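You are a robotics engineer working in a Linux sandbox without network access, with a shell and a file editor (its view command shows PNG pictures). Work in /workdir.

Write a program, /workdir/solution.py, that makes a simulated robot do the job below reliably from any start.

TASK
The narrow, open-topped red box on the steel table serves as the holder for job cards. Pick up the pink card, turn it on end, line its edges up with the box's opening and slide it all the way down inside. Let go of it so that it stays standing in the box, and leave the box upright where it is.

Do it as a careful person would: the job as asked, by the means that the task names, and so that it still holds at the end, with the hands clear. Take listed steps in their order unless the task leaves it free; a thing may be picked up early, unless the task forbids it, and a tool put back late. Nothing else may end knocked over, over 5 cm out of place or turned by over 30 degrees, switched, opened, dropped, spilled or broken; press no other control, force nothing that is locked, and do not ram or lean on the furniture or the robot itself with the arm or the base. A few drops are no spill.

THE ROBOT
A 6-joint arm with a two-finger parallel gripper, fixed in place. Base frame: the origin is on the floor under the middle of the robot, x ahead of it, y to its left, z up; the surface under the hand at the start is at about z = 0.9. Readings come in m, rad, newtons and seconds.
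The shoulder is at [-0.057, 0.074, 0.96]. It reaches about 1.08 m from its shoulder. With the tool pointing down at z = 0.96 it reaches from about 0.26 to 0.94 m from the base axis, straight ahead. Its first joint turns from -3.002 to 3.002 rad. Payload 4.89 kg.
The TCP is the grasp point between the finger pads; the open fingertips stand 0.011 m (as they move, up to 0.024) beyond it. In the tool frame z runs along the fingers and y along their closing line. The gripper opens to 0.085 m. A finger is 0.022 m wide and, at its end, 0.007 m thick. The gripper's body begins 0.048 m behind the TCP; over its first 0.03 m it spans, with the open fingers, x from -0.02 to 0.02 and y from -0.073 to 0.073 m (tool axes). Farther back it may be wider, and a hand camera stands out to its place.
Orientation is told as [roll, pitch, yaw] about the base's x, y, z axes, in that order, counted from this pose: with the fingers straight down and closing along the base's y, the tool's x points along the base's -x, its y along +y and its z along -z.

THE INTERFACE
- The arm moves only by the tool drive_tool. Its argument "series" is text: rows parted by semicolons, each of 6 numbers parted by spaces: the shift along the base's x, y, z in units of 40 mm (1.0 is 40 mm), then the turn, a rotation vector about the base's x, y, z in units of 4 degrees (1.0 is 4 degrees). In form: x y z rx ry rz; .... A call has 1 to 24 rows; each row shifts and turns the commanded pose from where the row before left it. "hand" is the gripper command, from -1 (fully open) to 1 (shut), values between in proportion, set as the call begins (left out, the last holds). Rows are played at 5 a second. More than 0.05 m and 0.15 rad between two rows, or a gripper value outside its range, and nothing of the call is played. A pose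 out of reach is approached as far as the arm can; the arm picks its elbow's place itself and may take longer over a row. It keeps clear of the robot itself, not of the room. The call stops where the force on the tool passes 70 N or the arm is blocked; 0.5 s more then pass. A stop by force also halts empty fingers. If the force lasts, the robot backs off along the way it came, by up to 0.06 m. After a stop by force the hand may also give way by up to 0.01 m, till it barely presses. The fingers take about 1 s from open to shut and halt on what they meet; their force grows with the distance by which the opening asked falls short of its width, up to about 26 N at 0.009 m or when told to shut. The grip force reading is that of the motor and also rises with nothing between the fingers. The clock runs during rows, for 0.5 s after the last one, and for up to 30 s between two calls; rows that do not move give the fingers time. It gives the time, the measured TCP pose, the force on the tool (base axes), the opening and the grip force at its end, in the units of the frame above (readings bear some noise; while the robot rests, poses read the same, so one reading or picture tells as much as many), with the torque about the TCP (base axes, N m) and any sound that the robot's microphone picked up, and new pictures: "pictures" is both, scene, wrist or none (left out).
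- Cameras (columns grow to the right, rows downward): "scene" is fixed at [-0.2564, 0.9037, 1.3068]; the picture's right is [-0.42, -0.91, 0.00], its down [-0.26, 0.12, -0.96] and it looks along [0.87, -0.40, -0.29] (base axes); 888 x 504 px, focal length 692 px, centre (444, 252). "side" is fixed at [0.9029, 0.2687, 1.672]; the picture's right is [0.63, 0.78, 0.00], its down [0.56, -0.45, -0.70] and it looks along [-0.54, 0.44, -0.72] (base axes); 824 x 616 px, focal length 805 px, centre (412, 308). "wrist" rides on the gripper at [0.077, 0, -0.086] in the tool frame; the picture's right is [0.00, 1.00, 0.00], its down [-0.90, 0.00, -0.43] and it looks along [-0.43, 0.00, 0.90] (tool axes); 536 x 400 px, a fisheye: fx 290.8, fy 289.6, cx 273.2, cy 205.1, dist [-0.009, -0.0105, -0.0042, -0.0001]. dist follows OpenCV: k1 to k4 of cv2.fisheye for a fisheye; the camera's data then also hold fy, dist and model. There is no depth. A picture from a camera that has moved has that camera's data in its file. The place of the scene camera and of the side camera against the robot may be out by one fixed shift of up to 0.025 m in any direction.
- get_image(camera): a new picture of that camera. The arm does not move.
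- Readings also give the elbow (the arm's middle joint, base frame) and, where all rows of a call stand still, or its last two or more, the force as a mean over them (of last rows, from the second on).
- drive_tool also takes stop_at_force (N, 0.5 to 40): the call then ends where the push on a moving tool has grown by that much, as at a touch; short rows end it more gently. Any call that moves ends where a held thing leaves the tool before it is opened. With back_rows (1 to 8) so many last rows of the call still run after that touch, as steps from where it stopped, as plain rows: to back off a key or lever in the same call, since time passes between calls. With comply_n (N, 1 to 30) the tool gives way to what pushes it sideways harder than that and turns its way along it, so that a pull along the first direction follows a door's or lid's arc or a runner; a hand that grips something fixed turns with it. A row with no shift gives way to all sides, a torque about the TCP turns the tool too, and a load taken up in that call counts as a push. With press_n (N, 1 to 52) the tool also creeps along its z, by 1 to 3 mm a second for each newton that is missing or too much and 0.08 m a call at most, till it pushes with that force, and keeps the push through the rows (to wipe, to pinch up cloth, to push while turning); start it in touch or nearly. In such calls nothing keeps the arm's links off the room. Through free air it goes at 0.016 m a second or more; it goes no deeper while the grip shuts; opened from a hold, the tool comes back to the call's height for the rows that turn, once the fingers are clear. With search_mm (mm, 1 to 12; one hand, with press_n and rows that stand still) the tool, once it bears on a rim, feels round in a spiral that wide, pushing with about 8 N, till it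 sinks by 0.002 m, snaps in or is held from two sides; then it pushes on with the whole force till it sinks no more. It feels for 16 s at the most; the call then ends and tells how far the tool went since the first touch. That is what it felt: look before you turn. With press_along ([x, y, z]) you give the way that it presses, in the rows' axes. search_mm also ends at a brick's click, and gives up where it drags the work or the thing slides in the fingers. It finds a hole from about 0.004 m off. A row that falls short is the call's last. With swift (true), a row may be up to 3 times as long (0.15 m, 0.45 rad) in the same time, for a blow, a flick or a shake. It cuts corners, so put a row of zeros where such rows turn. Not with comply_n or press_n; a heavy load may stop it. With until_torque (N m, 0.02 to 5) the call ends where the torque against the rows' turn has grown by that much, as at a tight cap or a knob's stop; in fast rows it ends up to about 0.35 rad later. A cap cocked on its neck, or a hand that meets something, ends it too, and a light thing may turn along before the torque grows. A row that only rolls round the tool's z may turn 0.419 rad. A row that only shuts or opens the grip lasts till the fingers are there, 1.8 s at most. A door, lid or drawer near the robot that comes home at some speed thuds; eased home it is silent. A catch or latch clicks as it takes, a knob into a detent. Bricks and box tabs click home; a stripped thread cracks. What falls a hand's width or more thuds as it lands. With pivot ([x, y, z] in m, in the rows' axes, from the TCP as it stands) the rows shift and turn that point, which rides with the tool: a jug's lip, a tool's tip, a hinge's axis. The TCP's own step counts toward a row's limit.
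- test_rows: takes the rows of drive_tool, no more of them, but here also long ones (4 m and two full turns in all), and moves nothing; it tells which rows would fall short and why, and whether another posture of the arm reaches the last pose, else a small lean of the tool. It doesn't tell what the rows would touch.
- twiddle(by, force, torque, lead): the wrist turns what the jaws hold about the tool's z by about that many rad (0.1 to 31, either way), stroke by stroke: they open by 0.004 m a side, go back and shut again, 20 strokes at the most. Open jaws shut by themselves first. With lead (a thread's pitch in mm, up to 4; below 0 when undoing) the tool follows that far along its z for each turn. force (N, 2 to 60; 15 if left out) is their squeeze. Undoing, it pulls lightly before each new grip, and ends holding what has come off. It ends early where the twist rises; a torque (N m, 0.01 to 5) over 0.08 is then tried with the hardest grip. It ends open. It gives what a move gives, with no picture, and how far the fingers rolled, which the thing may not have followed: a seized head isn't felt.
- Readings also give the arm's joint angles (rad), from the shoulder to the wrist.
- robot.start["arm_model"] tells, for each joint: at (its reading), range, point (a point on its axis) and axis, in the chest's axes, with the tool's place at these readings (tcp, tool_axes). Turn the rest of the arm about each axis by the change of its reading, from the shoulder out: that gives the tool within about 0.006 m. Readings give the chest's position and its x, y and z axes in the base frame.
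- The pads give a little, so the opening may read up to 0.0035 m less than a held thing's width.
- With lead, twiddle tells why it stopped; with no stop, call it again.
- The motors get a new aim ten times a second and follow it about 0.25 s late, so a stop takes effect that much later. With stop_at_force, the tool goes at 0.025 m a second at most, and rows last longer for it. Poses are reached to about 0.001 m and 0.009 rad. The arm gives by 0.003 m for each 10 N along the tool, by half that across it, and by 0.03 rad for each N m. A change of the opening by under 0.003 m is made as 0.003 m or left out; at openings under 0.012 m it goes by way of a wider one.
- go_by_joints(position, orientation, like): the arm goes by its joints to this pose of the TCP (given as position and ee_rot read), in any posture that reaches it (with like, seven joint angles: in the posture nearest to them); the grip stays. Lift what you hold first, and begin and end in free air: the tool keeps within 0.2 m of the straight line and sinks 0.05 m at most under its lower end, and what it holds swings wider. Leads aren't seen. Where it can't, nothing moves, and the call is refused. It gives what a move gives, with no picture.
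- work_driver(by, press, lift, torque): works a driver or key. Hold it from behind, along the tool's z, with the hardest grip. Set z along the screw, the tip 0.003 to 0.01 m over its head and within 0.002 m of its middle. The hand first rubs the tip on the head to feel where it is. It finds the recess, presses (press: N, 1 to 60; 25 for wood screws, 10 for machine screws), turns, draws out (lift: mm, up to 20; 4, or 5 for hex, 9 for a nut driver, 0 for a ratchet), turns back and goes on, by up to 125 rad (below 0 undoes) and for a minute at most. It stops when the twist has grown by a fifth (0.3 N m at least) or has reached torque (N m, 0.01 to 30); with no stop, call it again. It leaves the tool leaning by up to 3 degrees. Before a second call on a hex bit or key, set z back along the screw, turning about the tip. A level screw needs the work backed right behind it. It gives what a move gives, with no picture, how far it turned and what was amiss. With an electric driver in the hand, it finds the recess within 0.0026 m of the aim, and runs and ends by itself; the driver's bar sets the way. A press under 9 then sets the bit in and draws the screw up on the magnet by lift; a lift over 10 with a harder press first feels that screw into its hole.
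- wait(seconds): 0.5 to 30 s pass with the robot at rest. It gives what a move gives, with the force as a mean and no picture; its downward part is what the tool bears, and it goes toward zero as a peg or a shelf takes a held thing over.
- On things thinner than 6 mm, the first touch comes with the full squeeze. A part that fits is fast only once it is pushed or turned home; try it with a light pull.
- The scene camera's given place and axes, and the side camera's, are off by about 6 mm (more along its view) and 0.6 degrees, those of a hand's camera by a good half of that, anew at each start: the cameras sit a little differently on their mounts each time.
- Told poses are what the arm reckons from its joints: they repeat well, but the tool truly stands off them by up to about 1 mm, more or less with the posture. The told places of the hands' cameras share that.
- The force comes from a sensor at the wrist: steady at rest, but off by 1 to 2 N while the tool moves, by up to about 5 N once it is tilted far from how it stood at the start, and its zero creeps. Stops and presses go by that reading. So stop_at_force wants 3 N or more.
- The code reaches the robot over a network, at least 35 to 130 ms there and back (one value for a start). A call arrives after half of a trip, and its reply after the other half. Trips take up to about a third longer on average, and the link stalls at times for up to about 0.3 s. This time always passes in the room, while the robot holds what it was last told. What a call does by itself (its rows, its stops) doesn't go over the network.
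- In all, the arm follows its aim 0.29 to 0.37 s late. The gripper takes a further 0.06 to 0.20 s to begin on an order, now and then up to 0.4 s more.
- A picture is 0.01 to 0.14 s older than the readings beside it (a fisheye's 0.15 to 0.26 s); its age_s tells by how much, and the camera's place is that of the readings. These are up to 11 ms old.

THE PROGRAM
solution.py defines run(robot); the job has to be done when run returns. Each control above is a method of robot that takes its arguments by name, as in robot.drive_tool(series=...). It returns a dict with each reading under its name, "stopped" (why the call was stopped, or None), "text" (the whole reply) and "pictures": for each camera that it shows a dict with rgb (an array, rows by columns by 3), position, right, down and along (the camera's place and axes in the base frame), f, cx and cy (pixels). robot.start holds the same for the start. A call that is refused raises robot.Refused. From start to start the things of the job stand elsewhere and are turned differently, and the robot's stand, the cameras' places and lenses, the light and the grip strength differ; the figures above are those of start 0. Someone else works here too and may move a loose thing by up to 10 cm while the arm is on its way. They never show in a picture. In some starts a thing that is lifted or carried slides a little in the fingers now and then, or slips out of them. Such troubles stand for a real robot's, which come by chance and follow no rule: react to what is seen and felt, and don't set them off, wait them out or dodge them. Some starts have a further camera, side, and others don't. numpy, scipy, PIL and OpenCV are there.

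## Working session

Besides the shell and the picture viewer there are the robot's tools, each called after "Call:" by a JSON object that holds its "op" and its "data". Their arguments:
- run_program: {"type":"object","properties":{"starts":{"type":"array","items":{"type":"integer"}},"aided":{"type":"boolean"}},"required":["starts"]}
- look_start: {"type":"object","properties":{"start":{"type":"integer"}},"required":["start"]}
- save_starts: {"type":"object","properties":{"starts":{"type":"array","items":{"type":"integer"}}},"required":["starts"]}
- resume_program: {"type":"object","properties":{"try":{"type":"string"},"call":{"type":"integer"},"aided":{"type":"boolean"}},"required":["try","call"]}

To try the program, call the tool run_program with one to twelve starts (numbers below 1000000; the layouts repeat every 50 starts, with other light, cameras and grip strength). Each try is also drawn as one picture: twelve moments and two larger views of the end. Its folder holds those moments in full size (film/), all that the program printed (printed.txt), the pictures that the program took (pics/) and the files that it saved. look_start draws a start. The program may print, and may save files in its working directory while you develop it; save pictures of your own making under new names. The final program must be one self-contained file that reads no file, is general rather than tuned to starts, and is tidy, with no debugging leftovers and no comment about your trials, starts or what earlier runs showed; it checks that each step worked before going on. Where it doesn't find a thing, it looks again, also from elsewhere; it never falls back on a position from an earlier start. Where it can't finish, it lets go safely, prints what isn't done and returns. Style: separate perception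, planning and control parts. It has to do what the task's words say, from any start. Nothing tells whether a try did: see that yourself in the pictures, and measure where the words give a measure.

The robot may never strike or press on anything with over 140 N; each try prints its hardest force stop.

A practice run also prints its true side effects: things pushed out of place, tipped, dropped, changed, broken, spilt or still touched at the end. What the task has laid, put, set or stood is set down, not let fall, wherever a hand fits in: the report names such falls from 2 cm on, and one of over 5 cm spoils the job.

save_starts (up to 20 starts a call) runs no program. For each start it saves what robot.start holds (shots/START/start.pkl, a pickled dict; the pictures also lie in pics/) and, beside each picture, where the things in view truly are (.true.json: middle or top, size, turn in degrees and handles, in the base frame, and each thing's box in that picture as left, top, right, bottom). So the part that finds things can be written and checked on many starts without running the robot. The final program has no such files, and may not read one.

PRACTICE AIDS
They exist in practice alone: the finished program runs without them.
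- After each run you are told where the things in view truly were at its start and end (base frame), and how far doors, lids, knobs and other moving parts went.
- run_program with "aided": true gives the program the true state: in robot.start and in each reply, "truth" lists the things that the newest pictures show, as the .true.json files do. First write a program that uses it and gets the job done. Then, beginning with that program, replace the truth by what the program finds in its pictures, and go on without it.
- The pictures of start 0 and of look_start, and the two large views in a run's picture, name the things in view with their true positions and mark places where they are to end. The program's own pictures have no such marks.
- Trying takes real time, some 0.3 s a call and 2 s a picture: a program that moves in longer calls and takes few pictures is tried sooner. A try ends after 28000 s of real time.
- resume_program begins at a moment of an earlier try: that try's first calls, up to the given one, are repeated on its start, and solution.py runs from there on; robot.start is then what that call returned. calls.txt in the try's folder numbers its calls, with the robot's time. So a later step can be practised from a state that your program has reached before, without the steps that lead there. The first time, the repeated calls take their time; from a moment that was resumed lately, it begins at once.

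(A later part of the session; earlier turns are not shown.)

```bash
cd /workdir && wc -l src/*.py && cat src/a_geometry.py && cat build.sh
```

```text
  120 src/a_geometry.py
  118 src/b2_perception.py
  397 src/b_perception.py
  550 src/c_planning.py
  517 src/d_control.py
 1702 total
"""Stand the pink job card on end in the red box.

The card is too thin to be pinched off the table, so the fingertips slide it part way over the
table's edge. There it is taken by its faces, turned on end, lined up with the box's opening,
lowered until it meets the box's floor, and let go leaning lightly towards one long wall.

Parts: geometry, perception, planning, control. Units are m, rad, N and s, in the base frame.
"""
import contextlib
import itertools
from typing import NamedTuple

import cv2
import numpy as np
from scipy import ndimage, optimize
from scipy.spatial.transform import Rotation

# ======================================================================================
# Geometry
# ======================================================================================

UP = np.array([0.0, 0.0, 1.0])
TOOL_DOWN = np.diag([-1.0, 1.0, -1.0])
TABLE_Z = 0.9
FULL_OPENING = 0.085
CAMERA_PLACE = np.array([0.077, 0.0, -0.086])   # in the tool frame

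CARD_HALF = np.array([0.0635, 0.038, 0.001])    # along, across, through
BOX_HALF = np.array([0.070, 0.033, 0.039])
RIM_HALF = np.array([0.066, 0.0268])            # outer outline of its pale rim
RIM_HEIGHT = 0.079
FLOOR_HEIGHT = 0.003
FILL_HEIGHT = 0.05                              # what is lower in the box can't be seen


def unit(vector):
    return vector / np.linalg.norm(vector, axis=-1, keepdims=True)


def turn(axis, angle):
    return Rotation.from_rotvec(np.asarray(axis, float) * angle).as_matrix()


def wrap(angle, period=2 * np.pi):
    return (angle + period / 2) % period - period / 2


def lattice(*axes):
    """All combinations of the given coordinates, one to a row."""
    return np.array(list(itertools.product(*axes)), float)


class Pose(NamedTuple):
    """A place and a matrix whose columns are the axes. A card's x runs along it, its z through
    it; a box's origin is under its middle; the table edge's x points in over the table."""
    p: np.ndarray
    R: np.ndarray

    @staticmethod
    def flat(x, y, yaw, z=0.0):
        return Pose(np.array([x, y, z], float), turn(UP, yaw))

    @property
    def yaw(self):
        return np.arctan2(self.R[1, 0], self.R[0, 0])

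    def __matmul__(self, other):
        return Pose(self.p + self.R @ other.p, self.R @ other.R)

    def inverse(self):
        return Pose(-self.R.T @ self.p, self.R.T)

    def to_base(self, points):
        return np.asarray(points) @ self.R.T + self.p

    def to_local(self, points):
        return (np.asarray(points) - self.p) @ self.R

    def shifted(self, shift):
        return Pose(self.p + shift, self.R)

    def turn_to(self, other):
        return Rotation.from_matrix(other.R @ self.R.T).as_rotvec()

    def towards(self, other, share):
        return Pose(self.p + share * (other.p - self.p), turn(self.turn_to(other), share) @ self.R)

    def nearest_twin(self, other):
        """This pose or the same turned half round its z, whichever points more like the other."""
        return self if self.R[:, 0] @ other.R[:, 0] >= 0 else self @ Pose.flat(0, 0, np.pi)


def apart(first, second):
    """About how far the points of a card-sized thing move from one pose to the other."""
    return np.linalg.norm(first.p - second.p) + 0.07 * np.linalg.norm(first.turn_to(second))


def block_distance(points, pose, half):
    """Distances from the points to a block with these half sizes; below zero inside it."""
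    outside = np.abs(pose.to_local(points)) - half
    return np.linalg.norm(np.maximum(outside, 0), axis=-1) + np.minimum(outside.max(-1), 0)


def box_distance(points, box):
    return block_distance(points, box.shifted(BOX_HALF[2] * UP), BOX_HALF)


def fingertip_reach(opening):
    """How far the fingertips stand beyond the TCP."""
    return np.interp(opening, [0.0, 0.043, 0.056, FULL_OPENING], [0.024, 0.0223, 0.020, 0.011])


def card_in_box(box, heading, side, lean, shift, height):
    """The pose of the card with the middle of its lower end at a shift (along, towards 'side')
    from the box's middle and a height over the table."""
    along = turn(UP, heading) @ box.R[:, 0]
    wall = side * box.R[:, 1]
    up = np.cos(lean) * UP + np.sin(lean) * unit(wall - (wall @ along) * along)
    foot = box.p + shift[0] * box.R[:, 0] + shift[1] * wall + height * UP
    return Pose(foot + CARD_HALF[0] * up, np.column_stack([-up, along, np.cross(along, up)]))
#!/bin/bash
cd /workdir
python3 - "$1" <<'P'
import sys
parts=[open('src/'+f).read().strip('\n') for f in ('a_geometry.py','b_perception.py','b2_perception.py','c_planning.py','d_control.py')]
s='\n\n\n'.join(parts)+'\n'
open('dev/lib.py','w').write(s)
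open('solution.py','w').write(s+(open('dev/hooks.py').read() if sys.argv[1]!='final' else ''))
P
python3 -c "import ast;ast.parse(open('/workdir/solution.py').read())"
```

```bash
cd /workdir && cat src/c_planning.py
```

```text
# ======================================================================================
# Planning
# ======================================================================================

SLIDE_OPENING = 0.056
APPROACH_OPENING = 0.018    # narrow, so that a finger can't pass under the table's top
REGRASP_OPENING = 0.028
RELEASE_OPENING = 0.045
SLANTS = np.radians([32, 42, 52, 62])
PRESS_OFFSET = 0.02         # the fingertips press this far in from the card's middle
MIDDLE_INSIDE = 0.016       # the overhanging card's middle stays this far on the table
GRIP_DEPTH = 0.0125         # the TCP lies this far from the card's end
GRIP_LIFT = 0.0015          # the jaws meet this far above the lying card's middle
HOVER = 0.06                # the fingertips wait this far over the card
TRAVEL_MARGIN = 0.035
JOINT_WEIGHTS = np.array([1.5, 1.5, 1.2, 1.0, 1.0, 0.5])
LOW_THINGS = 0.03           # the arm's links keep this much more above the table


class Arm:
    """Kinematics of the six joints, with the elbow up and the wrist unflipped."""

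    def __init__(self, start):
        model = start["arm_model"]
        moving = [k for k, axis in enumerate(model["axis"]) if np.any(axis)]
        point, axis = np.array(model["point"])[moving], np.array(model["axis"])[moving]
        self.moving = moving
        self.limits = np.array(model["range"])[moving]
        self.base = np.array(start["chest position"]) + point[0]
        self.upper = np.linalg.norm(np.cross(point[2] - point[1], axis[1]))
        self.fore = np.linalg.norm(np.cross(point[3] - point[2], axis[1]))
        self.upper_aside, self.fore_aside, self.wrist_aside = (point[[1, 2, 4]] - point[0]) @ axis[1]
        self.wrist = (point[4] - point[5]) @ axis[4]
        self.hand = (np.array(model["tcp"]) - point[4]) @ axis[5]

    def forward(self, joints):
        """For rows of joint angles: TCP places, tool axes, and links as (from, to, radius)."""
        q = np.atleast_2d(joints).T[..., None]
        ahead = np.cos(q[0]) * [1, 0, 0] + np.sin(q[0]) * [0, 1, 0]
        left = np.cross(UP, ahead)
        elbow = self.base + self.upper * (np.sin(q[1]) * ahead + np.cos(q[1]) * UP)
        cuff = elbow + self.fore * (np.sin(q[1] + q[2]) * ahead + np.cos(q[1] + q[2]) * UP)
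        pitch = q[1] + q[2] - q[3]
        link = np.cos(pitch) * ahead - np.sin(pitch) * UP
        knee = cuff + self.wrist_aside * left
        z = np.cos(q[4]) * left + np.sin(q[4]) * np.cross(left, link)
        x = -np.cos(q[5]) * link - np.sin(q[5]) * np.cross(z, link)
        base = np.broadcast_to(self.base, ahead.shape)
        links = [(base - 0.2 * UP, base + 0.02 * UP, 0.08),
                 (base, base + (self.upper_aside + 0.02) * left, 0.065),
                 (base + self.upper_aside * left, elbow + self.upper_aside * left, 0.06),
                 (elbow + self.fore_aside * left, cuff + self.fore_aside * left, 0.045),
                 (cuff - 0.02 * left, cuff + 0.03 * left, 0.045),
                 (knee - 0.03 * link, knee + self.wrist * link, 0.05)]
        return knee + self.wrist * link + self.hand * z, np.stack([x, np.cross(z, x), z], -1), links

    def pose(self, joints):
        places, axes, _ = self.forward(joints)
        return Pose(places[0], axes[0])

    def solve(self, pose):
        """Joint angles for a pose, away from the joints' ends and the singularities, or None."""
        x, _, z = pose.R.T
        wrist = pose.p - self.hand * z - self.base
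        radius = np.hypot(*wrist[:2])
        if radius < 2 * self.wrist_aside:
            return None
        q0 = np.arctan2(wrist[1], wrist[0]) - np.arcsin(self.wrist_aside / radius)
        ahead, left, _ = turn(UP, q0).T
        q4 = np.arccos(np.clip(z @ left, -1, 1))
        pitch = np.arctan2(-z @ ahead, -z[2])
        link = np.cos(pitch) * ahead - np.sin(pitch) * UP
        q5 = np.arctan2(np.cross(x, link) @ z, -link @ x)
        cuff = wrist - self.wrist * link
        out, up = cuff @ ahead, cuff[2]
        bend = (out ** 2 + up ** 2 - self.upper ** 2 - self.fore ** 2) / (2 * self.upper * self.fore)
        q2 = np.arccos(np.clip(bend, -1, 1))
        q1 = np.arctan2(out, up) - np.arctan2(self.fore * np.sin(q2), self.upper + self.fore * bend)
        q3 = wrap(q1 + q2 - pitch - self.limits[3].mean()) + self.limits[3].mean()
        joints = np.array([q0, q1, q2, q3, q4, q5])
        return joints if self.leeway(joints) > 0 else None

    def leeway(self, joints):
        """How far joint angles lie from the joints' ends, the singularities and a folded arm."""
        q0, q1, q2, q3, q4, _ = joints.T
        ends = (np.ptp(self.limits, axis=1) / 2 - np.abs(joints - self.limits.mean(1))).min(-1)
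        backmost = np.interp(q0, [0.2, 0.4], [-0.5, -0.23])
        folded = np.interp(q3, [-0.2, 0.0, 0.15, 0.38, 0.53, 0.63], [1.7, 1.9, 2.2, 2.55, 2.7, 2.76])
        return np.minimum.reduce([ends - 0.08, q1 - backmost, q2 - 0.22, q4 - 0.3, folded - q4])

    def solve_path(self, poses):
        """Joint angles for poses that the arm can follow without a jump, or None."""
        path = []
        for pose in poses:
            joints = self.solve(pose)
            if joints is None or (path and np.abs(joints - path[-1]).max() > 2.0):
                return None
            path.append(joints)


def hand_spheres(opening):
    """The hand, its camera and the last link as rows of (x, y, z, radius) in the tool frame."""
    tip = fingertip_reach(opening)
    finger = [(x, opening / 2 + 0.004, tip - 0.005, 0.005) for x in (-0.007, 0.007)]
    finger += [(0, opening / 2 + 0.006, tip - 0.02, 0.012),
               (0, opening / 2 + 0.012, tip - 0.045, 0.02),
               (0, 0.03 + 0.3 * opening, -0.052, 0.02)]
    body = [(0, 0, -0.085, 0.04), (0, 0, -0.12, 0.042), (0, 0, -0.16, 0.045), (0, 0, -0.2, 0.045),
            (0, 0, -0.26, 0.05), (0.083, 0, -0.099, 0.023), (0.055, 0, -0.115, 0.015),
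            (-0.047, 0, -0.082, 0.022)]
    return np.vstack([finger, np.array(finger) * [1, -1, 1, 1], body])


def segment_distance(points, start, end):
    """Distances from points (n, k, 3) to the segments (n, 3)."""
    span, offset = (end - start)[:, None], points - start[:, None]
    share = np.clip((offset * span).sum(-1) / (span ** 2).sum(-1), 0, 1)
    return np.linalg.norm(offset - share[..., None] * span, axis=-1)


class Space(NamedTuple):
    """The arm among the known things. 'grip' is the held card's pose in the tool frame, 'card'
    that of the free card; what is None isn't there or isn't known yet."""
    arm: Arm
    opening: float
    edge: Pose = None
    box: Pose = None
    card: Pose = None
    grip: Pose = None

    def depth(self, points):
        """How far in over the table the points lie; without an edge, from the robot's front."""
        return (self.edge or Pose.flat(0.15, 0.0, 0.0)).to_local(points)[..., 0]

    def free_depth(self):
        """The table is taken as free of tall things only a little farther in than the job's own."""
        return max([0.5] + [self.depth(thing.p) + 0.11 for thing in (self.box, self.card) if thing])

    def table_distance(self, points):
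        above = points[..., 2] - TABLE_Z
        if self.edge is None:
            return above
        outside = -self.depth(points)
        corner = np.hypot(np.maximum(above, 0), np.maximum(outside, 0))
        return corner + np.minimum(np.maximum(above, outside), 0)

    def rooms(self, joints, table=True):
        """For rows of joint angles: the room to the things around, and to the robot itself."""
        places, axes, links = self.arm.forward(joints)
        spheres = hand_spheres(self.opening)
        if self.grip is not None:
            face = lattice(np.linspace(-1, 1, 5), [-1, 0, 1], [0]) * CARD_HALF
            spheres = np.vstack([spheres, np.column_stack([self.grip.to_base(face),
                                                           np.full(len(face), 0.003)])])
        points = np.einsum("nij,kj->nki", axes, spheres[:, :3]) + places[:, None]
        radii = spheres[:, 3]
        own = np.min([(segment_distance(points, start, end) - radii).min(1) - radius
                      for start, end, radius in links[:-1]], 0)
        stand = block_distance(points, Pose(self.arm.base - 0.6 * UP, np.eye(3)), [0.2, 0.2, 0.45])
        for start, end, radius in links[3:]:
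            shares = np.linspace(0, 1, 5)[:, None]
            points = np.hstack([points, start[:, None] + shares * (end - start)[:, None]])
            radii = np.append(radii, np.full(5, radius))
        room = self.table_distance(points) if table else np.ones(points.shape[:2])
        room[:, len(spheres):] -= LOW_THINGS
        room = np.minimum(room, self.free_depth() + TRAVEL_MARGIN - self.depth(points))
        if self.box is not None:
            room = np.minimum(room, box_distance(points, self.box))
        if self.card is not None:
            room = np.minimum(room, block_distance(points, self.card, CARD_HALF))
        return (room - radii).min(1), np.minimum(own - 0.016, stand.min(1) - 0.05)

    def clearance(self, joints, table=True):
        """The room to the things around; -1 where the arm meets itself."""
        around, own = self.rooms(joints, table)
        return np.where(own > 0, around, -1.0)

    def follow(self, poses, margin, table=True):
        """Joint angles for the poses if all are in reach and clear by the margin, else None."""
        path = self.arm.solve_path(poses)
        return path if path is not None and self.clearance(path, table).min() >= margin else None


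def joint_distance(a, b):
    return np.linalg.norm((a - b) * JOINT_WEIGHTS, axis=-1)


def subdivide(waypoints, step=0.1):
    pieces = [np.linspace(a, b, int(np.abs(b - a).sum() / step) + 2)[1:]
              for a, b in zip(waypoints, waypoints[1:])]
    return np.vstack(pieces)


def exposure(space, joints):
    """For rows of joint angles, a cost for holding the card high, or near or off the table's edge."""
    if space.grip is None:
        return np.zeros(len(joints))
    places, axes, _ = space.arm.forward(joints)
    middles = places + axes @ space.grip.p
    return 30 * np.maximum(0.15 - space.depth(middles), 0) + 8 * (middles[:, 2] - TABLE_Z)


def plan_route(space, start, goal):
    """A clear joint path from start to goal, or None. The straight one is bent, by a few sine waves
    to each joint, until it keeps its margins, which may be smaller near a tight start or goal."""
    share, orders = np.linspace(0, 1, 60)[:, None], np.arange(1, 7)
    straight, waves = start + share * (goal - start), np.sin(np.pi * share * orders)
    length = max(joint_distance(start, goal), 0.3)
    tension = 2.2 * np.outer(orders, JOINT_WEIGHTS).ravel() / np.sqrt(length)

    def rooms(joints):
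        return np.column_stack([*space.rooms(joints), 0.1 * space.arm.leeway(joints)])

    ends = np.array([start, goal])
    least = rooms(ends) - 0.006

    def lack(joints):
        near_ends = least + 0.05 * joint_distance(joints[:, None], ends)[..., None]
        return np.minimum(near_ends.min(1), [TRAVEL_MARGIN, 0.0, 0.0]) - rooms(joints)

    def faults(joints, stiffness):
        return np.column_stack([stiffness * np.maximum(lack(joints) + 0.004, 0),
                                0.15 * exposure(space, joints)])

    def residuals(bends, stiffness):
        return np.append(faults(straight + waves @ bends.reshape(-1, 6), stiffness), tension * bends)

    def slopes(bends, stiffness):
        probes = straight + waves @ bends.reshape(-1, 6) + 1e-3 * np.eye(7, 6, -1)[:, None]
        values = faults(probes.reshape(-1, 6), stiffness).reshape(7, len(share), -1)
        rows = np.einsum("jnf,nk->nfkj", (values[1:] - values[0]) / 1e-3, waves)
        return np.vstack([rows.reshape(-1, len(bends)), np.diag(tension)])

    if space.grip is None and lack(straight).max() <= 0:
        return straight
    unfold = np.pi / 2 - ends[:, 4].mean()
    for bow in ([0, -0.3, 0, 0, 0.5 * unfold, 0], np.zeros(6), [0, -0.6, 0.2, 0, unfold, 0]):
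        bends = np.append(bow, np.zeros(len(tension) - 6))
        for stiffness in (40, 300):
            bends = optimize.least_squares(residuals, bends, slopes, args=(stiffness,), ftol=1e-3,
                                           max_nfev=25).x
        path = straight + waves @ bends.reshape(-1, 6)
        if lack(subdivide(path)).max() <= 0:
            return path
    return None


def plan_look(space, mount, start, lines, target, distance, facing=None, lift=0.0):
    """Joint angles that aim the wrist camera at the target along one of the sight lines, the first
    preferred, and lie close to the start. The target shows an angle 'lift' above the picture's
    middle; the picture's top may be asked to face a direction."""
    options, to_tool = [], mount.inverse()
    rolls = [turn(UP, roll) @ turn([1, 0, 0], np.pi - lift) for roll in np.arange(24) * np.pi / 12]
    for rank, line in enumerate(lines):
        lean = Rotation.align_vectors([line], [-UP])[0].as_matrix()
        for axes in lean @ rolls:
            joints = space.arm.solve(Pose(target - distance * line, axes) @ to_tool)
            if joints is not None:
                askew = 0.0 if facing is None else 1.0 + axes[:, 1] @ facing
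                options.append((joint_distance(joints, start) + strain(joints)
                                + 2 * rank / len(lines) + 8 * askew, *joints))
    if not options:
        return []
    costs, joints = np.array(options)[:, 0], np.array(options)[:, 1:]
    joints = joints[np.argsort(costs + exposure(space, joints))]
    return joints[space.clearance(joints) >= TRAVEL_MARGIN]


def sight_lines(*tilts):
    """Directions that lean from straight down by each of the tilts, all the way round."""
    return [turn(UP, azimuth) @ [np.sin(tilt), 0.0, -np.cos(tilt)] for tilt in tilts
            for azimuth in (np.arange(0, 2 * np.pi, np.pi / 6) if tilt else [0.0])]


def strain(joints):
    """A cost that grows as the elbow straightens or the wrist nears a singularity."""
    joints = np.atleast_2d(joints)
    return (4 * np.maximum(0.7 - joints[:, 2], 0)
            + 4 * np.maximum(np.abs(joints[:, 4] - np.pi / 2) - 0.9, 0)).max()


def grip_for(slant, depth=GRIP_DEPTH):
    """The card's pose in the tool frame when its end is gripped with the fingers slanting across
    it. Its x points to the free end; with that end down, the hand's camera is below the hand."""
    along = np.array([np.sin(slant), 0.0, np.cos(slant)])
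    across = np.array([np.cos(slant), 0.0, -np.sin(slant)])
    return Pose((CARD_HALF[0] - depth) * along - 0.008 * across,
                np.column_stack([along, across, np.cross(along, across)]))


class Insertion(NamedTuple):
    cost: float
    poses: list         # tool poses from over the opening down to the box's floor
    retreat: list
    card: Pose          # where the card is at the last of the poses
    joints: np.ndarray


# Ways into the box: a cost, the card's heading against the long walls, its lean at the rim and at
# the floor, and how far its lower end then stands from the middle towards the wall that it leans
# to. Lean and heading give reach, but leave the card less upright.
WAYS_IN = [(0.0, 0.0, 0.07, 0.07, 0.016), (0.6, 0.0, 0.3, 0.07, 0.016), (1.2, 0.0, 0.35, 0.14, 0.014),
           (2.5, 0.0, 0.45, 0.2, 0.011), (5.0, 0.25, 0.35, 0.17, 0.002), (9.0, 0.42, 0.3, 0.17, -0.005)]


def plan_insertions(space, box, grip):
    """For each end of the box that the hand can come from, the way in that leaves the card most
    upright and the arm most at ease."""
    options = []
    for side, way, shift in itertools.product((1, -1), WAYS_IN, (0, 0.012, -0.012)):
        cost, heading, first, last, aside = way
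        stages = [(first, 0.0, RIM_HEIGHT + 0.03), (first, 0.0, RIM_HEIGHT),
                  ((first + 3 * last) / 4, aside / 2, RIM_HEIGHT / 2), (last, aside, FLOOR_HEIGHT)]
        options += [(cost + 80 * abs(shift), side, signed, shift, stages)
                    for signed in {heading, -heading}]
    options.sort(key=lambda option: option[0])
    holding = space._replace(box=box, card=None, grip=None, opening=0.0)
    opened = holding._replace(opening=RELEASE_OPENING)
    best, to_tool = {}, grip.inverse()
    for (cost, side, heading, shift, stages), end in itertools.product(options, (0, np.pi)):
        if end in best and cost >= best[end].cost:
            continue
        cards = [card_in_box(box, end + heading, side, lean, (shift, aside), height)
                 for lean, aside, height in stages]
        poses = [card @ to_tool for card in cards]
        joints = holding.follow(poses, 0.005)
        back = poses[-1].shifted(-0.05 * poses[-1].R[:, 2])
        retreat = [back, back.shifted(0.04 * UP - 0.03 * unit((back.p - space.arm.base) * [1, 1, 0]))]
        if joints is None or opened.follow([poses[-1], *retreat], 0.0) is None:
            continue
        wrist = poses[-1].p - space.arm.hand * poses[-1].R[:, 2]
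        cost += strain(joints) + 5 * max(space.depth(wrist) - space.depth(box.p), 0.0)
        if end not in best or cost < best[end].cost:
            best[end] = Insertion(cost, poses, retreat, cards[-1], joints)
    return list(best.values())


def viewpoints(arm, insertion):
    """Joint angles on the way to the opening; from the first, the hand's camera sees the whole box."""
    hover = insertion.poses[0]
    backwards = hover.R[:, 2] / hover.R[2, 2] * [1, 1, 0]
    solved = (arm.solve(hover.shifted(distance * backwards)) for distance in (0.075, 0.04, 0.0))
    return [joints for joints in solved if joints is not None]


def insertion_cost(insertion, start):
    return insertion.cost + 0.6 * joint_distance(start, insertion.joints[0])


class Pick(NamedTuple):
    cost: float
    card: Pose          # lying over the edge, its x pointing in over the table
    slant: float
    side: int


def gripped_pose(card, side, grip):
    """The tool pose that holds the lying card with this grip, coming from one side or the other."""
    face = Pose(card.p + GRIP_LIFT * UP, card.R @ np.diag([1.0, side, side]))
    return face @ grip.inverse()


def edge_waypoints(edge, tool):
    """From a gripping pose at the edge: the pose before it, the one above that, and the lift."""
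    before = tool.shifted(-0.035 * tool.R[:, 2] - 0.025 * edge.R[:, 0])
    return before, before.shifted(0.07 * UP), tool.shifted(0.075 * UP)


def grasp_joints(space, card, side, grip):
    """The joint path that takes the overhanging card in this way; None if it can't be done."""
    tool = gripped_pose(card, side, grip)
    before, above, lifted = edge_waypoints(space.edge, tool)
    joints = space._replace(opening=APPROACH_OPENING, card=None, grip=None).follow(
        [above, before, tool, lifted], 0.006)
    if joints is None or space._replace(card=None, grip=grip).clearance(joints, False).min() < 0.015:
        return None
    return joints


def plan_picks(space, card):
    """Places at the edge and grips that suit both the taking and the box, the best first."""
    edge, here = space.edge, space.edge.to_local(card.p)[1]
    picks = []
    for slant in SLANTS:
        grip = grip_for(slant)
        insertions = plan_insertions(space, space.box, grip)
        for side, approach, shift in itertools.product(
                (1, -1), np.radians([30, 38, 42, 46]), np.arange(-0.9, 0.901, 0.03)):
            skew = slant - approach
            if not insertions or abs(skew) > 0.4:
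                continue
            target = edge @ Pose.flat(MIDDLE_INSIDE, here + shift, side * skew, CARD_HALF[2])
            leeway = [target @ Pose.flat(0.0, 0.012 * k, 0.04 * k) for k in (0, -1, 1)]
            paths = (grasp_joints(space, pose, side, grip) for pose in leeway)
            paths = list(itertools.takewhile(lambda path: path is not None, paths))
            if len(paths) == len(leeway):
                cost = (min(insertion_cost(insertion, paths[0][-1]) for insertion in insertions)
                        + strain(paths[0]) + 2 * abs(shift) + 2 * abs(skew) + abs(slant - 0.7))
                picks.append(Pick(cost, target, slant, side))
    return sorted(picks, key=lambda pick: pick.cost)


def plan_regrasp(space, card):
    """For a card that is propped on the box: a grip on a free end, and the tool's poses before
    taking it, at it and lifted; or None. A card that stands inside is drawn out along its length."""
    opened, options = space._replace(opening=REGRASP_OPENING, card=None), []
    lift = (RIM_HEIGHT + 0.03) * (card.R[:, 0] / card.R[2, 0] if stands_in(space.box, card) else UP)
    for slant, depth, x, y in itertools.product(SLANTS, (GRIP_DEPTH, 0.003), (1, -1), (1, -1)):
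        grip = grip_for(slant, depth)
        tool = Pose(card.p, card.R * [x, y, x * y]) @ grip.inverse()
        poses = [tool.shifted(-0.055 * tool.R[:, 2]), tool, tool.shifted(lift)]
        joints = opened.follow(poses, 0.002)
        for insertion in [] if joints is None else plan_insertions(space, space.box, grip):
            options.append((insertion_cost(insertion, joints[-1]) + strain(joints) - 100 * depth,
                            (grip, poses)))
    return min(options, key=lambda option: option[0])[1] if options else None


class Slide(NamedTuple):
    cost: float
    hold: Pose          # the pressing tool in the card's frame
    cards: list         # the poses that the card is taken through


def pressing_pose(offset, yaw, tilt=0.0):
    """The tool, in the card's frame, with its fingertips on the card's face."""
    axes = turn(UP, yaw) @ turn([0, 1, 0], tilt) @ TOOL_DOWN
    tips = np.array([offset, 0.0, CARD_HALF[2] + 0.011 * abs(np.sin(tilt))])
    return Pose(tips - fingertip_reach(SLIDE_OPENING) * axes[:, 2], axes)


def sweep(poses, shift=0.02, angle=0.25):
    """The poses with more put in between, at most a shift and an angle apart."""
    dense = [poses[0]]
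    for a, b in zip(poses, poses[1:]):
        count = int(max(np.linalg.norm(b.p - a.p) / shift, np.linalg.norm(a.turn_to(b)) / angle)) + 1
        dense += [a.towards(b, k / count) for k in range(1, count + 1)]
    return dense


def rate_way(space, table, cards):
    """A cost for sliding the card through these poses; infinite if it would meet the box. Turning
    on the spot costs more than turning on the way, as the fingertips slip more easily then."""
    stops = np.column_stack([[card.p[:2] for card in cards], np.unwrap([card.yaw for card in cards])])
    legs = np.diff(stops, axis=0)
    lengths = np.linalg.norm(legs * [1, 1, 0.08], axis=1)
    on_the_spot = np.maximum(np.abs(legs[:, 2]) - 10 * np.hypot(legs[:, 0], legs[:, 1]), 0)
    steps = np.vstack([np.linspace(a, b, int(length / 0.015) + 2)
                       for a, b, length in zip(stops, stops[1:], lengths)])
    face = lattice(np.linspace(-1, 1, 9), np.linspace(-1, 1, 6), [0]) * (CARD_HALF + 0.008)
    points = np.einsum("nij,kj->nki", Rotation.from_rotvec(np.outer(steps[:, 2], UP)).as_matrix(), face)
    points += np.column_stack([steps[:, :2], np.full(len(steps), TABLE_Z)])[:, None]
    room = block_distance(points, space.box, BOX_HALF + UP).min(1)
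    if room.min() < min(0.012, room[0] - 0.002):
        return np.inf
    clutter = (table.clutter_at(points) * (space.depth(points) > 0.03)).mean(1)
    return 3 * lengths.sum() + 0.8 * on_the_spot.sum() + 3 * clutter.sum()


def can_drag(space, cards, hold):
    """Whether the arm can keep this hold through the poses, with its fingertips over the table."""
    tools = [pose @ hold for pose in sweep(cards, 0.03)]
    tips = lattice([-0.011, 0.011], [-0.035, 0.035], [fingertip_reach(SLIDE_OPENING)])
    if min(space.depth(tool.to_base(tips)).min() for tool in tools) < 0.003:
        return False
    bare = space._replace(opening=SLIDE_OPENING, grip=None)
    ends = [pose.shifted(HOVER * UP) for pose in (tools[0], tools[-1])]
    path = bare.arm.solve_path([ends[0], *tools, ends[1]])
    return path is not None and bare._replace(card=None).clearance(path, False).min() >= 0.008


def view_is_blocked(space, card, tool):
    """Whether the box hides some of the lying card from the hand's camera."""
    points = card.to_base(lattice([-1, 0, 1], [-1, 0, 1], [0]) * CARD_HALF)
    return hidden_by_box(tool.to_base(CAMERA_PLACE), space.box, points).any()


def usable_holds(space, card, holds, stalls):
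    """The holds that can be taken on the card, those with a clear view of it first. After each slide
    that stalled, another one leads."""
    holds = [hold for hold in holds if can_drag(space, [card], hold)]
    holds.sort(key=lambda hold: view_is_blocked(space, card, card @ hold))
    first = stalls % max(len(holds), 1)
    return holds[first:] + holds[:first]


def plan_slide(space, table, card, target, stalls):
    """A way to slide the card to the target, clear of the box and round other things, or None."""
    edge = space.edge
    holds = [pressing_pose(PRESS_OFFSET, quarter * np.pi / 2) for quarter in (0, 2, 1, 3)]
    holds = [hold for hold in holds if can_drag(space, [target], hold)]
    depth, along, _ = edge.to_local(card.p)
    goal_along, ways = edge.to_local(target.p)[1], []
    for start in (card, card @ Pose.flat(0, 0, np.pi)):
        usable = usable_holds(space, start, holds, stalls)
        if not usable:
            continue
        if depth < 0.05 and start.R[:, 0] @ target.R[:, 0] > 0.95 and abs(goal_along - along) < 0.05:
            ways.append((0.0, [start, target], usable))
        for lane, aside, turned in itertools.product(
                (0.06, 0.1, 0.16, 0.24, 0.32), (0.0, 0.07, -0.07, 0.14, -0.14),
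                [(0, 0, 1), (0, 1, 1), (0.5, 0.5, 1)]):
            stops = [(max(depth, lane), along + aside), (lane, along + aside), (lane, goal_along)]
            cards = [Pose(edge.to_base([*stop, CARD_HALF[2]]), start.towards(target, share).R)
                     for stop, share in zip(stops, turned)]
            ways.append((2 * lane, [start, *cards, target], usable))
    rated = [(cost + rate_way(space, table, cards), cards, usable) for cost, cards, usable in ways]
    for cost, cards, usable in sorted(rated, key=lambda entry: entry[0])[:35]:
        for hold in usable if np.isfinite(cost) else []:
            if can_drag(space, cards, hold):
                return Slide(cost, hold, cards)
    return None


def plan_fetch(space, table, card, stalls):
    """A short straight slide, with the hand leaning if need be, that brings an awkwardly lying card
    nearer to the middle of the arm's reach; or None."""
    goal = space.arm.base + 0.62 * unit((card.p - space.arm.base) * [1, 1, 0])
    goal = goal + max(0.15 - space.depth(goal), 0.0) * space.edge.R[:, 0]
    ways = []
    for length, bearing in itertools.product((0.07, 0.15), np.arange(16) * np.pi / 8):
        cards = [card, card.shifted(length * turn(UP, bearing)[:, 0])]
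        if space.depth(cards[1].p) > 0.07:
            left_over = np.linalg.norm((goal - cards[1].p)[:2])
            ways.append((rate_way(space, table, cards) + 10 * left_over, cards))
    holds = [pressing_pose(0.0, yaw, tilt) for tilt in (0.0, 0.3, -0.3, 0.55, -0.55, 0.75, -0.75)
             for yaw in np.arange(12) * np.pi / 6]
    holds = usable_holds(space, card, holds, stalls)
    for cost, cards in sorted(ways, key=lambda entry: entry[0])[:12]:
        for hold in holds if np.isfinite(cost) else []:
            if can_drag(space, cards, hold):
                return Slide(cost, hold, cards)
    return None


def plan_approach(space, table, card, stalls):
    """The pick and the slide to it that cost least together; without one, a fetch and no pick."""
    options = []
    for pick in plan_picks(space, card)[:40]:
        if len(options) == 10 or options and pick.cost > options[0][0].cost + 1.5:
            break
        slide = plan_slide(space, table, card, pick.card, stalls)
        if slide:
            options.append((pick, slide))
    if options:
        return min(options, key=lambda option: option[0].cost + option[1].cost)
    return None, plan_fetch(space, table, card, stalls)
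```

```bash
cd /workdir && cat src/d_control.py | head -420
```

```text
# ======================================================================================
# Control
# ======================================================================================

ATTEMPTS = 10
SEARCH_MIDDLE = (0.5, 0.25)     # the card is looked for within this circle on the table
SEARCH_RADIUS = 0.85
EMPTY_WIDTH = 0.0007            # shut jaws read less than this with nothing between them
PRESS_FORCE = 11.0
TOUCH_FORCE = 4.0
FAR_LEAN = 0.57                 # a card that spans the box from wall to wall leans more than this
STILL = np.zeros(6)


class Setback(Exception):
    """A step didn't work."""


class NoRoute(Setback):
    """A move couldn't be planned, so nothing has moved."""


class Mover:
    """Plays paths on the robot and keeps its latest readings."""

    def __init__(self, robot):
        self.robot = robot
        self.arm = Arm(robot.start)
        self.opening = FULL_OPENING
        self._note(robot.start)

    def _note(self, reply):
        axes = Rotation.from_euler("xyz", reply["ee_rot"]).as_matrix() @ TOOL_DOWN
        self.tool = Pose(np.array(reply["position"]), axes)
        self.joints = np.array(reply["joint angles"])[self.arm.moving]
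        self.width = reply["gripper_width"]
        return reply["stopped"]

    def _rows(self, poses, shift, angle):
        """Rows from where the tool stands through the poses, none longer than the given steps."""
        dense = sweep([self.tool, *poses], shift / 4, angle / 4)
        rows, last = [], dense[0]
        for pose, following in zip(dense[1:], [*dense[2:], None]):
            if (following is None or np.linalg.norm(following.p - last.p) > shift
                    or np.linalg.norm(last.turn_to(following)) > angle):
                rows.append(np.append((pose.p - last.p) / 0.04, last.turn_to(pose) / np.radians(4)))
                last = pose
        return rows

    @staticmethod
    def _series(rows):
        return ";".join(" ".join(f"{value:.5f}" for value in row) for row in rows)

    def _play(self, rows, **options):
        """Play the rows; returns why the robot stopped early, or None."""
        for first in range(0, len(rows), 24):
            reply = self.robot.drive_tool(series=self._series(rows[first:first + 24]), **options)
            if self._note(reply):
                return reply["stopped"]
        return None

    def can_follow(self, poses):
        """Whether the robot itself finds the poses in reach."""
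        rows = self._rows(poses, 0.04, 0.13)
        if len(rows) > 24:
            rows = self._rows(poses, 0.04 * len(rows) / 17, 0.13 * len(rows) / 17)[:24]
        return not self.robot.test_rows(series=self._series(rows)).get("would fall short")

    def move(self, *poses, shift=0.03, angle=0.1):
        """Go through the poses in free air."""
        stopped = self._play(self._rows(poses, shift, angle) + [STILL])
        if stopped:
            raise Setback(f"a move was stopped ({stopped})")
        if (np.linalg.norm(poses[-1].p - self.tool.p) > 0.012
                or np.linalg.norm(self.tool.turn_to(poses[-1])) > 0.06):
            raise Setback("the arm fell short of a pose")

    def feel(self, *poses, shift=0.003):
        """Go slowly through the poses; True if something was touched on the way."""
        return bool(self._play(self._rows(poses, shift, 0.02), stop_at_force=TOUCH_FORCE))

    def press(self, *poses):
        """Push down, while going through the poses if there are any; False if stopped early."""
        rows = self._rows(poses, 0.008, 0.05) + [STILL] if poses else [STILL] * 6
        return not self._play(rows, press_n=PRESS_FORCE, press_along=[0, 0, -1])

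    def lift_off(self):
        """End a press gently. The robot takes the card for a held thing and stops as it stays."""
        self._play(self._rows([self.tool.shifted(0.015 * UP)], 0.003, 0.1))
        self.move(self.tool.shifted(0.05 * UP))

    def set_opening(self, opening):
        self.opening = opening
        self._play([STILL] * 6, hand=1 - 2 * opening / FULL_OPENING)

    def rest(self):
        self._note(self.robot.wait(seconds=0.5))


class Eyes:
    """The cameras, with what has been learnt of how they sit."""

    def __init__(self, robot, mover):
        self.robot, self.mover = robot, mover
        pictures = robot.start["pictures"]
        self.fixed_names = [name for name in ("side", "scene") if name in pictures]
        self.wrist_error = np.zeros(3)
        self.mount = mover.tool.inverse() @ View(pictures["wrist"]).pose

    def _picture(self, name):
        return self.robot.get_image(camera=name)["pictures"][name]

    def wrist(self):
        self.mover.rest()
        shift = self.mover.tool.R @ self.mount.R @ self.wrist_error
        return View(self._picture("wrist"), shift, self.mover.tool, self.mover.width)

    def fixed(self):
        return [View(self._picture(name)) for name in self.fixed_names]


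class Job:
    """The steps of the job. Each checks its outcome and raises Setback if it didn't work."""

    def __init__(self, robot):
        self.mover = Mover(robot)
        self.eyes = Eyes(robot, self.mover)
        self.card = self.box = self.edge = self.table = None
        self.box_measured = self.edge_measured = False
        self.pick = None        # where and how the card is to be taken
        self.grip = None        # the held card in the tool frame
        self.taken = None       # the tool's pose when it took the card at the table's edge
        self.held_width = None  # the jaws' opening when they last took the card
        self.stood_again = False
        self.stalls = 0         # slides in a row that left the card where it was
        self.way_out = []       # poses that lead from a tight place to free air

    @property
    def space(self):
        return Space(self.mover.arm, self.mover.opening, self.edge, self.box, self.card, self.grip)

    # ---- getting about ----

    def travel(self, goals):
        """Go to the first of the joint goals that a clear route leads to."""
        for goal in goals[:5]:
            route = plan_route(self.space, self.mover.joints, goal)
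            poses = [] if route is None else [self.mover.arm.pose(joints) for joints in route]
            if poses and self.mover.can_follow(poses):
                speed = 1.0 if self.grip is None else 0.7
                return self.mover.move(*poses, shift=0.04 * speed, angle=0.13 * speed)
        raise NoRoute("no clear route was found")

    def travel_to(self, pose):
        goal = self.mover.arm.solve(pose)
        self.travel([] if goal is None else [goal])

    def look(self, target, distance, lines, **options):
        self.travel(plan_look(self.space, self.eyes.mount, self.mover.joints, lines, target, distance,
                              **options))
        return self.eyes.wrist()

    def look_down(self, place, facing=None):
        return self.look(np.array([*place[:2], TABLE_Z]), 0.28, sight_lines(0.0, 0.25), facing=facing)

    def second_view(self, first, shift):
        """Step aside for a second view, as nearly by the shift as there is room for, and enter the
        pair in the table's map."""
        for angle in np.radians([0, 40, -40, 80, -80, 130, -130, 180]):
            pose = self.mover.tool.shifted(turn(UP, angle) @ shift)
            if self.space.follow([pose], 0.02) is not None and self.mover.can_follow([pose]):
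                self.mover.move(pose)
                views = [first, self.eyes.wrist()]
                self.table.add(views, self.card)
                return views
        raise NoRoute("there is no room for a second view")

    # ---- finding things ----

    def spot_things(self):
        """Rough places of the card and the box, looking from elsewhere while one is missing."""
        card, boxes = None, []
        for bearing in (None, 0.7, 0.0, 1.2, -0.6):
            if bearing is None:
                views = [self.eyes.wrist()]
            else:
                place = turn(UP, bearing) @ [0.62, 0.0, 0.0] + TABLE_Z * UP
                views = [self.look(place, 0.45, sight_lines(0.3, 0.5), lift=0.15)]
            views += self.eyes.fixed()
            if not self.box_measured:
                boxes += [box for view in views for box in spot_boxes(view)]
                self.box = max(boxes, key=lambda box: box[1])[0] if boxes else self.box
            cards = (find_card(view, card_plane(SEARCH_MIDDLE), SEARCH_RADIUS) for view in views)
            card = card or next(filter(None, cards), None)
            if card and (boxes or self.box_measured):
                self.card = lying(card.pose)
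                return
        raise Setback(f"the {'box' if card else 'card'} wasn't found")

    def measure_card(self, view):
        if self.box_measured:
            mask_box(view, self.box)
        found = find_card(view, card_plane(self.card.p), 0.16)
        if not found:
            raise Setback("the card isn't where it was")
        self.card = lying(found.pose)
        return found.pose

    def survey(self):
        """Measure the card from two sides, which also sets the wrist camera right, then map the
        table from there to its edge."""
        outward, sideways = np.array([-1.0, 0.0, 0.0]), np.array([0.0, 1.0, 0.0])
        self.table = TableMap(self.card.p)
        view = self.look_down(self.card.p + 0.03 * outward + 0.03 * sideways, -outward)
        self.measure_card(view)
        _, view = self.second_view(view, 0.045 * outward - 0.06 * sideways)
        sightings = [(view, self.measure_card(view))]
        view = self.look_down(self.card.p - 0.07 * outward - 0.03 * sideways, outward)
        sightings.append((view, self.measure_card(view)))
        error = wrist_camera_error(sightings)
        if np.linalg.norm(error) > 0.015:
            raise Setback("the card was moved")
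        self.eyes.wrist_error += error
        view = self.eyes.wrist()
        self.measure_card(view)
        for zigzag in (1, -1) * 4:
            _, view = self.second_view(view, 0.07 * outward + 0.055 * zigzag * sideways)
            self.edge, self.edge_measured = self.table.rough_edge(), False
            if self.edge and self.space.depth(view.pose.p) < 0.13:
                return
        if self.edge is None:
            raise Setback("the table's edge wasn't found")

    def edge_known_at(self, place):
        return self.edge_measured and abs(self.edge.to_local(place)[1]) < 0.2

    def measure_edge(self, near):
        """Fit the table's edge close to a place, from another spot along it if need be."""
        along = self.edge.to_local(near)[1]
        for aside in (0.03, 0.12, -0.08):
            view = self.look_down(self.edge.to_base([0.11, along + aside, 0.0]), -self.edge.R[:, 0])
            views = self.second_view(view, self.edge.R @ [-0.055, -0.05, 0.0])
            self.edge = self.table.rough_edge() or self.edge
            edge = fit_edge(views, self.edge, self.card)
            if edge:
                self.edge, self.edge_measured = edge, True
                return
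        self.edge = None
        raise Setback("the table's edge couldn't be measured")

    def look_round_box(self, lift):
        """Views of the box from up to three sides, as far apart as the arm's reach allows. Those
        that face its long walls come first."""
        lines, sides = sorted(sight_lines(0.6, 0.8), key=lambda line: -abs(line @ self.box.R[:, 1])), []
        for likeness in (0.7, 0.7, 0.7, 0.95, 0.95):
            fresh = [line for line in lines
                     if all(unit(line[:2]) @ side < likeness for side in sides)]
            with contextlib.suppress(NoRoute):
                view = self.look(self.box.p + 0.055 * UP, 0.31, fresh, lift=lift)
                sides.append(unit((self.box.p - view.pose.p)[:2]))
                yield view
            if len(sides) == 3:
                return

    def measure_box(self):
        self.box_measured = False
        for view in self.look_round_box(0.33):
            box = find_box(view, self.box.p)
            if box:
                self.box, self.box_measured = box, True
                return
        raise Setback("the box isn't where it was")

    def inspect_box(self):
        """The card's pose if it rests in, on or against the box; else None."""
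        self.card = card_in_box(self.box, 0.0, 1, 0.0, (0.0, 0.0), FLOOR_HEIGHT)
        views = list(self.look_round_box(0.2))
        self.box = refit_box(views, self.box)
        card = find_card_at_box(views, self.box) if len(views) > 1 else None
        self.card = card if card and is_propped(self.box, card) else None
        return self.card

    # ---- sliding the card over the edge ----

    def look_at_card(self):
        """Measure the card and, if it has far to go, map the table on its way."""
        view = self.look_down(self.card.p + 0.04 * self.edge.R[:, 0], -self.edge.R[:, 0])
        self.measure_card(view)
        self.card = self.card.nearest_twin(self.edge)
        if self.space.depth(self.card.p) > 0.1:
            with contextlib.suppress(NoRoute):
                self.second_view(view, self.edge.R @ [-0.055, -0.05, 0.0])

    def card_stayed(self):
        """Measure the card under the fingers; False if it isn't seen close to where it should be."""
        view, expected = self.eyes.wrist(), self.card
        mask_box(view, self.box)
        found = fit_card(view, expected.shifted(CARD_HALF[2] * UP))
        self.card = lying(found.pose) if found else expected
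        return bool(found) and apart(self.card, expected) < 0.012

    def drag(self, goal):
        hold = self.card.inverse() @ self.mover.tool
        went = self.mover.press(*[pose @ hold for pose in sweep([self.card, goal])])
        self.card = self.mover.tool @ hold.inverse()
        return went

    def drag_into_view(self, goal):
        """If the box hides the card's outline, take one short step that keeps far from the edge."""
        step = self.card.towards(goal, min(1.0, 0.04 / apart(self.card, goal)))
        if view_is_blocked(self.space, self.card, self.mover.tool) and self.space.depth(step.p) > 0.08:
            self.drag(step)

    def slide(self, plan):
        """Drag the card with the fingertips, leg by leg, for as long as it is seen to follow."""
        mover = self.mover
        mover.set_opening(SLIDE_OPENING)
        self.card = plan.cards[0]
        self.travel_to((self.card @ plan.hold).shifted(HOVER * UP))
        if not self.card_stayed() and not view_is_blocked(self.space, self.card, mover.tool):
            return
        tool = self.card @ plan.hold
        self.way_out = [tool.shifted(HOVER * UP)]
        mover.move(tool.shifted(0.03 * UP))
        if not mover.feel(tool.shifted(-0.008 * UP)) or mover.tool.p[2] > tool.p[2] + 0.007:
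            raise Setback("the card doesn't lie flat on the table")
        self.way_out = []
        for goal in plan.cards[1:] if mover.press() else []:
            if apart(self.card, goal) < 0.005:
                continue
            if not self.card_stayed():
                self.drag_into_view(goal)
                break
            if not self.drag(goal):
                break
        mover.lift_off()

    def ready_to_take(self):
        return (self.edge.to_local(self.card.p)[0] < MIDDLE_INSIDE + 0.005 and grasp_joints(
            self.space, self.card, self.pick.side, grip_for(self.pick.slant)) is not None)

    def bring_to_edge(self):
        """Slide the card, and look at it, until it overhangs the edge where it can be taken."""
        for _ in range(8):
            self.pick, slide = plan_approach(self.space, self.table, self.card, self.stalls)
            if slide is None:
                raise Setback("no way to the table's edge was found")
            if self.pick and not self.edge_known_at(self.pick.card.p):
                self.measure_edge(self.pick.card.p)
                continue
            self.slide(slide)
            self.look_at_card()
            if self.pick and self.ready_to_take():
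                return
            before = slide.cards[0]
            self.stalls = self.stalls + 1 if apart(self.card.nearest_twin(before), before) < 0.01 else 0
        raise Setback("the card didn't come to lie over the edge")

    # ---- taking it and standing it in the box ----

    def grasp(self, grip, tool, lifted):
        """Put the open fingers over the card's end, shut them and lift."""
        mover = self.mover
        if mover.feel(tool):
            raise Setback("the fingers met something on their way to the card")
        mover.set_opening(0.0)
        if not EMPTY_WIDTH < mover.width < 0.006:
            raise Setback("the fingers didn't close on the card")
        self.card, self.grip, self.held_width, self.way_out = None, grip, mover.width, []
        mover.move(lifted, shift=0.02)

    def take_from_table(self):
        """Find the lying card, bring it to the table's edge and take it there by its faces."""
        self.spot_things()
        if self.edge is None:
            self.survey()
        else:
            self.look_at_card()
        self.measure_box()
        if not any(plan_insertions(self.space, self.box, grip_for(slant)) for slant in SLANTS):
            raise Setback("the box is out of reach")
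        self.bring_to_edge()
        grip = grip_for(self.pick.slant)
        self.taken = gripped_pose(self.card, self.pick.side, grip)
        before, above, lifted = edge_waypoints(self.edge, self.taken)
        self.mover.set_opening(APPROACH_OPENING)
        self.travel_to(above)
        self.mover.move(before, shift=0.015)
        self.way_out = [before, above]
        self.grasp(grip, self.taken, lifted)

    def take_from_box(self):
        """Take a card that has come to rest in, on or against the box."""
        plan = plan_regrasp(self.space, self.card)
        if plan is None:
            raise Setback("the card leans on the box with no end free to take")
        grip, (before, tool, lifted) = plan
        self.mover.set_opening(REGRASP_OPENING)
        self.travel_to(before)
        self.taken, self.way_out = None, [before]
        self.grasp(grip, tool, lifted)

    def holds_card(self):
        return self.grip is not None and self.mover.width > EMPTY_WIDTH

    def insertions(self):
        plans = plan_insertions(self.space, self.box, self.grip)
        if not plans:
            raise Setback("the box is out of reach with this grip")
        return sorted(plans, key=lambda plan: insertion_cost(plan, self.mover.joints))

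    def line_up(self):
        """Carry the card over the box, making sure that this is still there; returns the way in."""
        arm = self.mover.arm
        self.travel([joints for plan in self.insertions() for joints in viewpoints(arm, plan)])
        box = fit_box(self.eyes.wrist(), self.box, support=0.7)
        if box is None or apart(box, self.box) > 0.01:
            self.measure_box()
        elif abs(self.box.to_local(box.p)[1]) > 0.003:
            self.box = box
```

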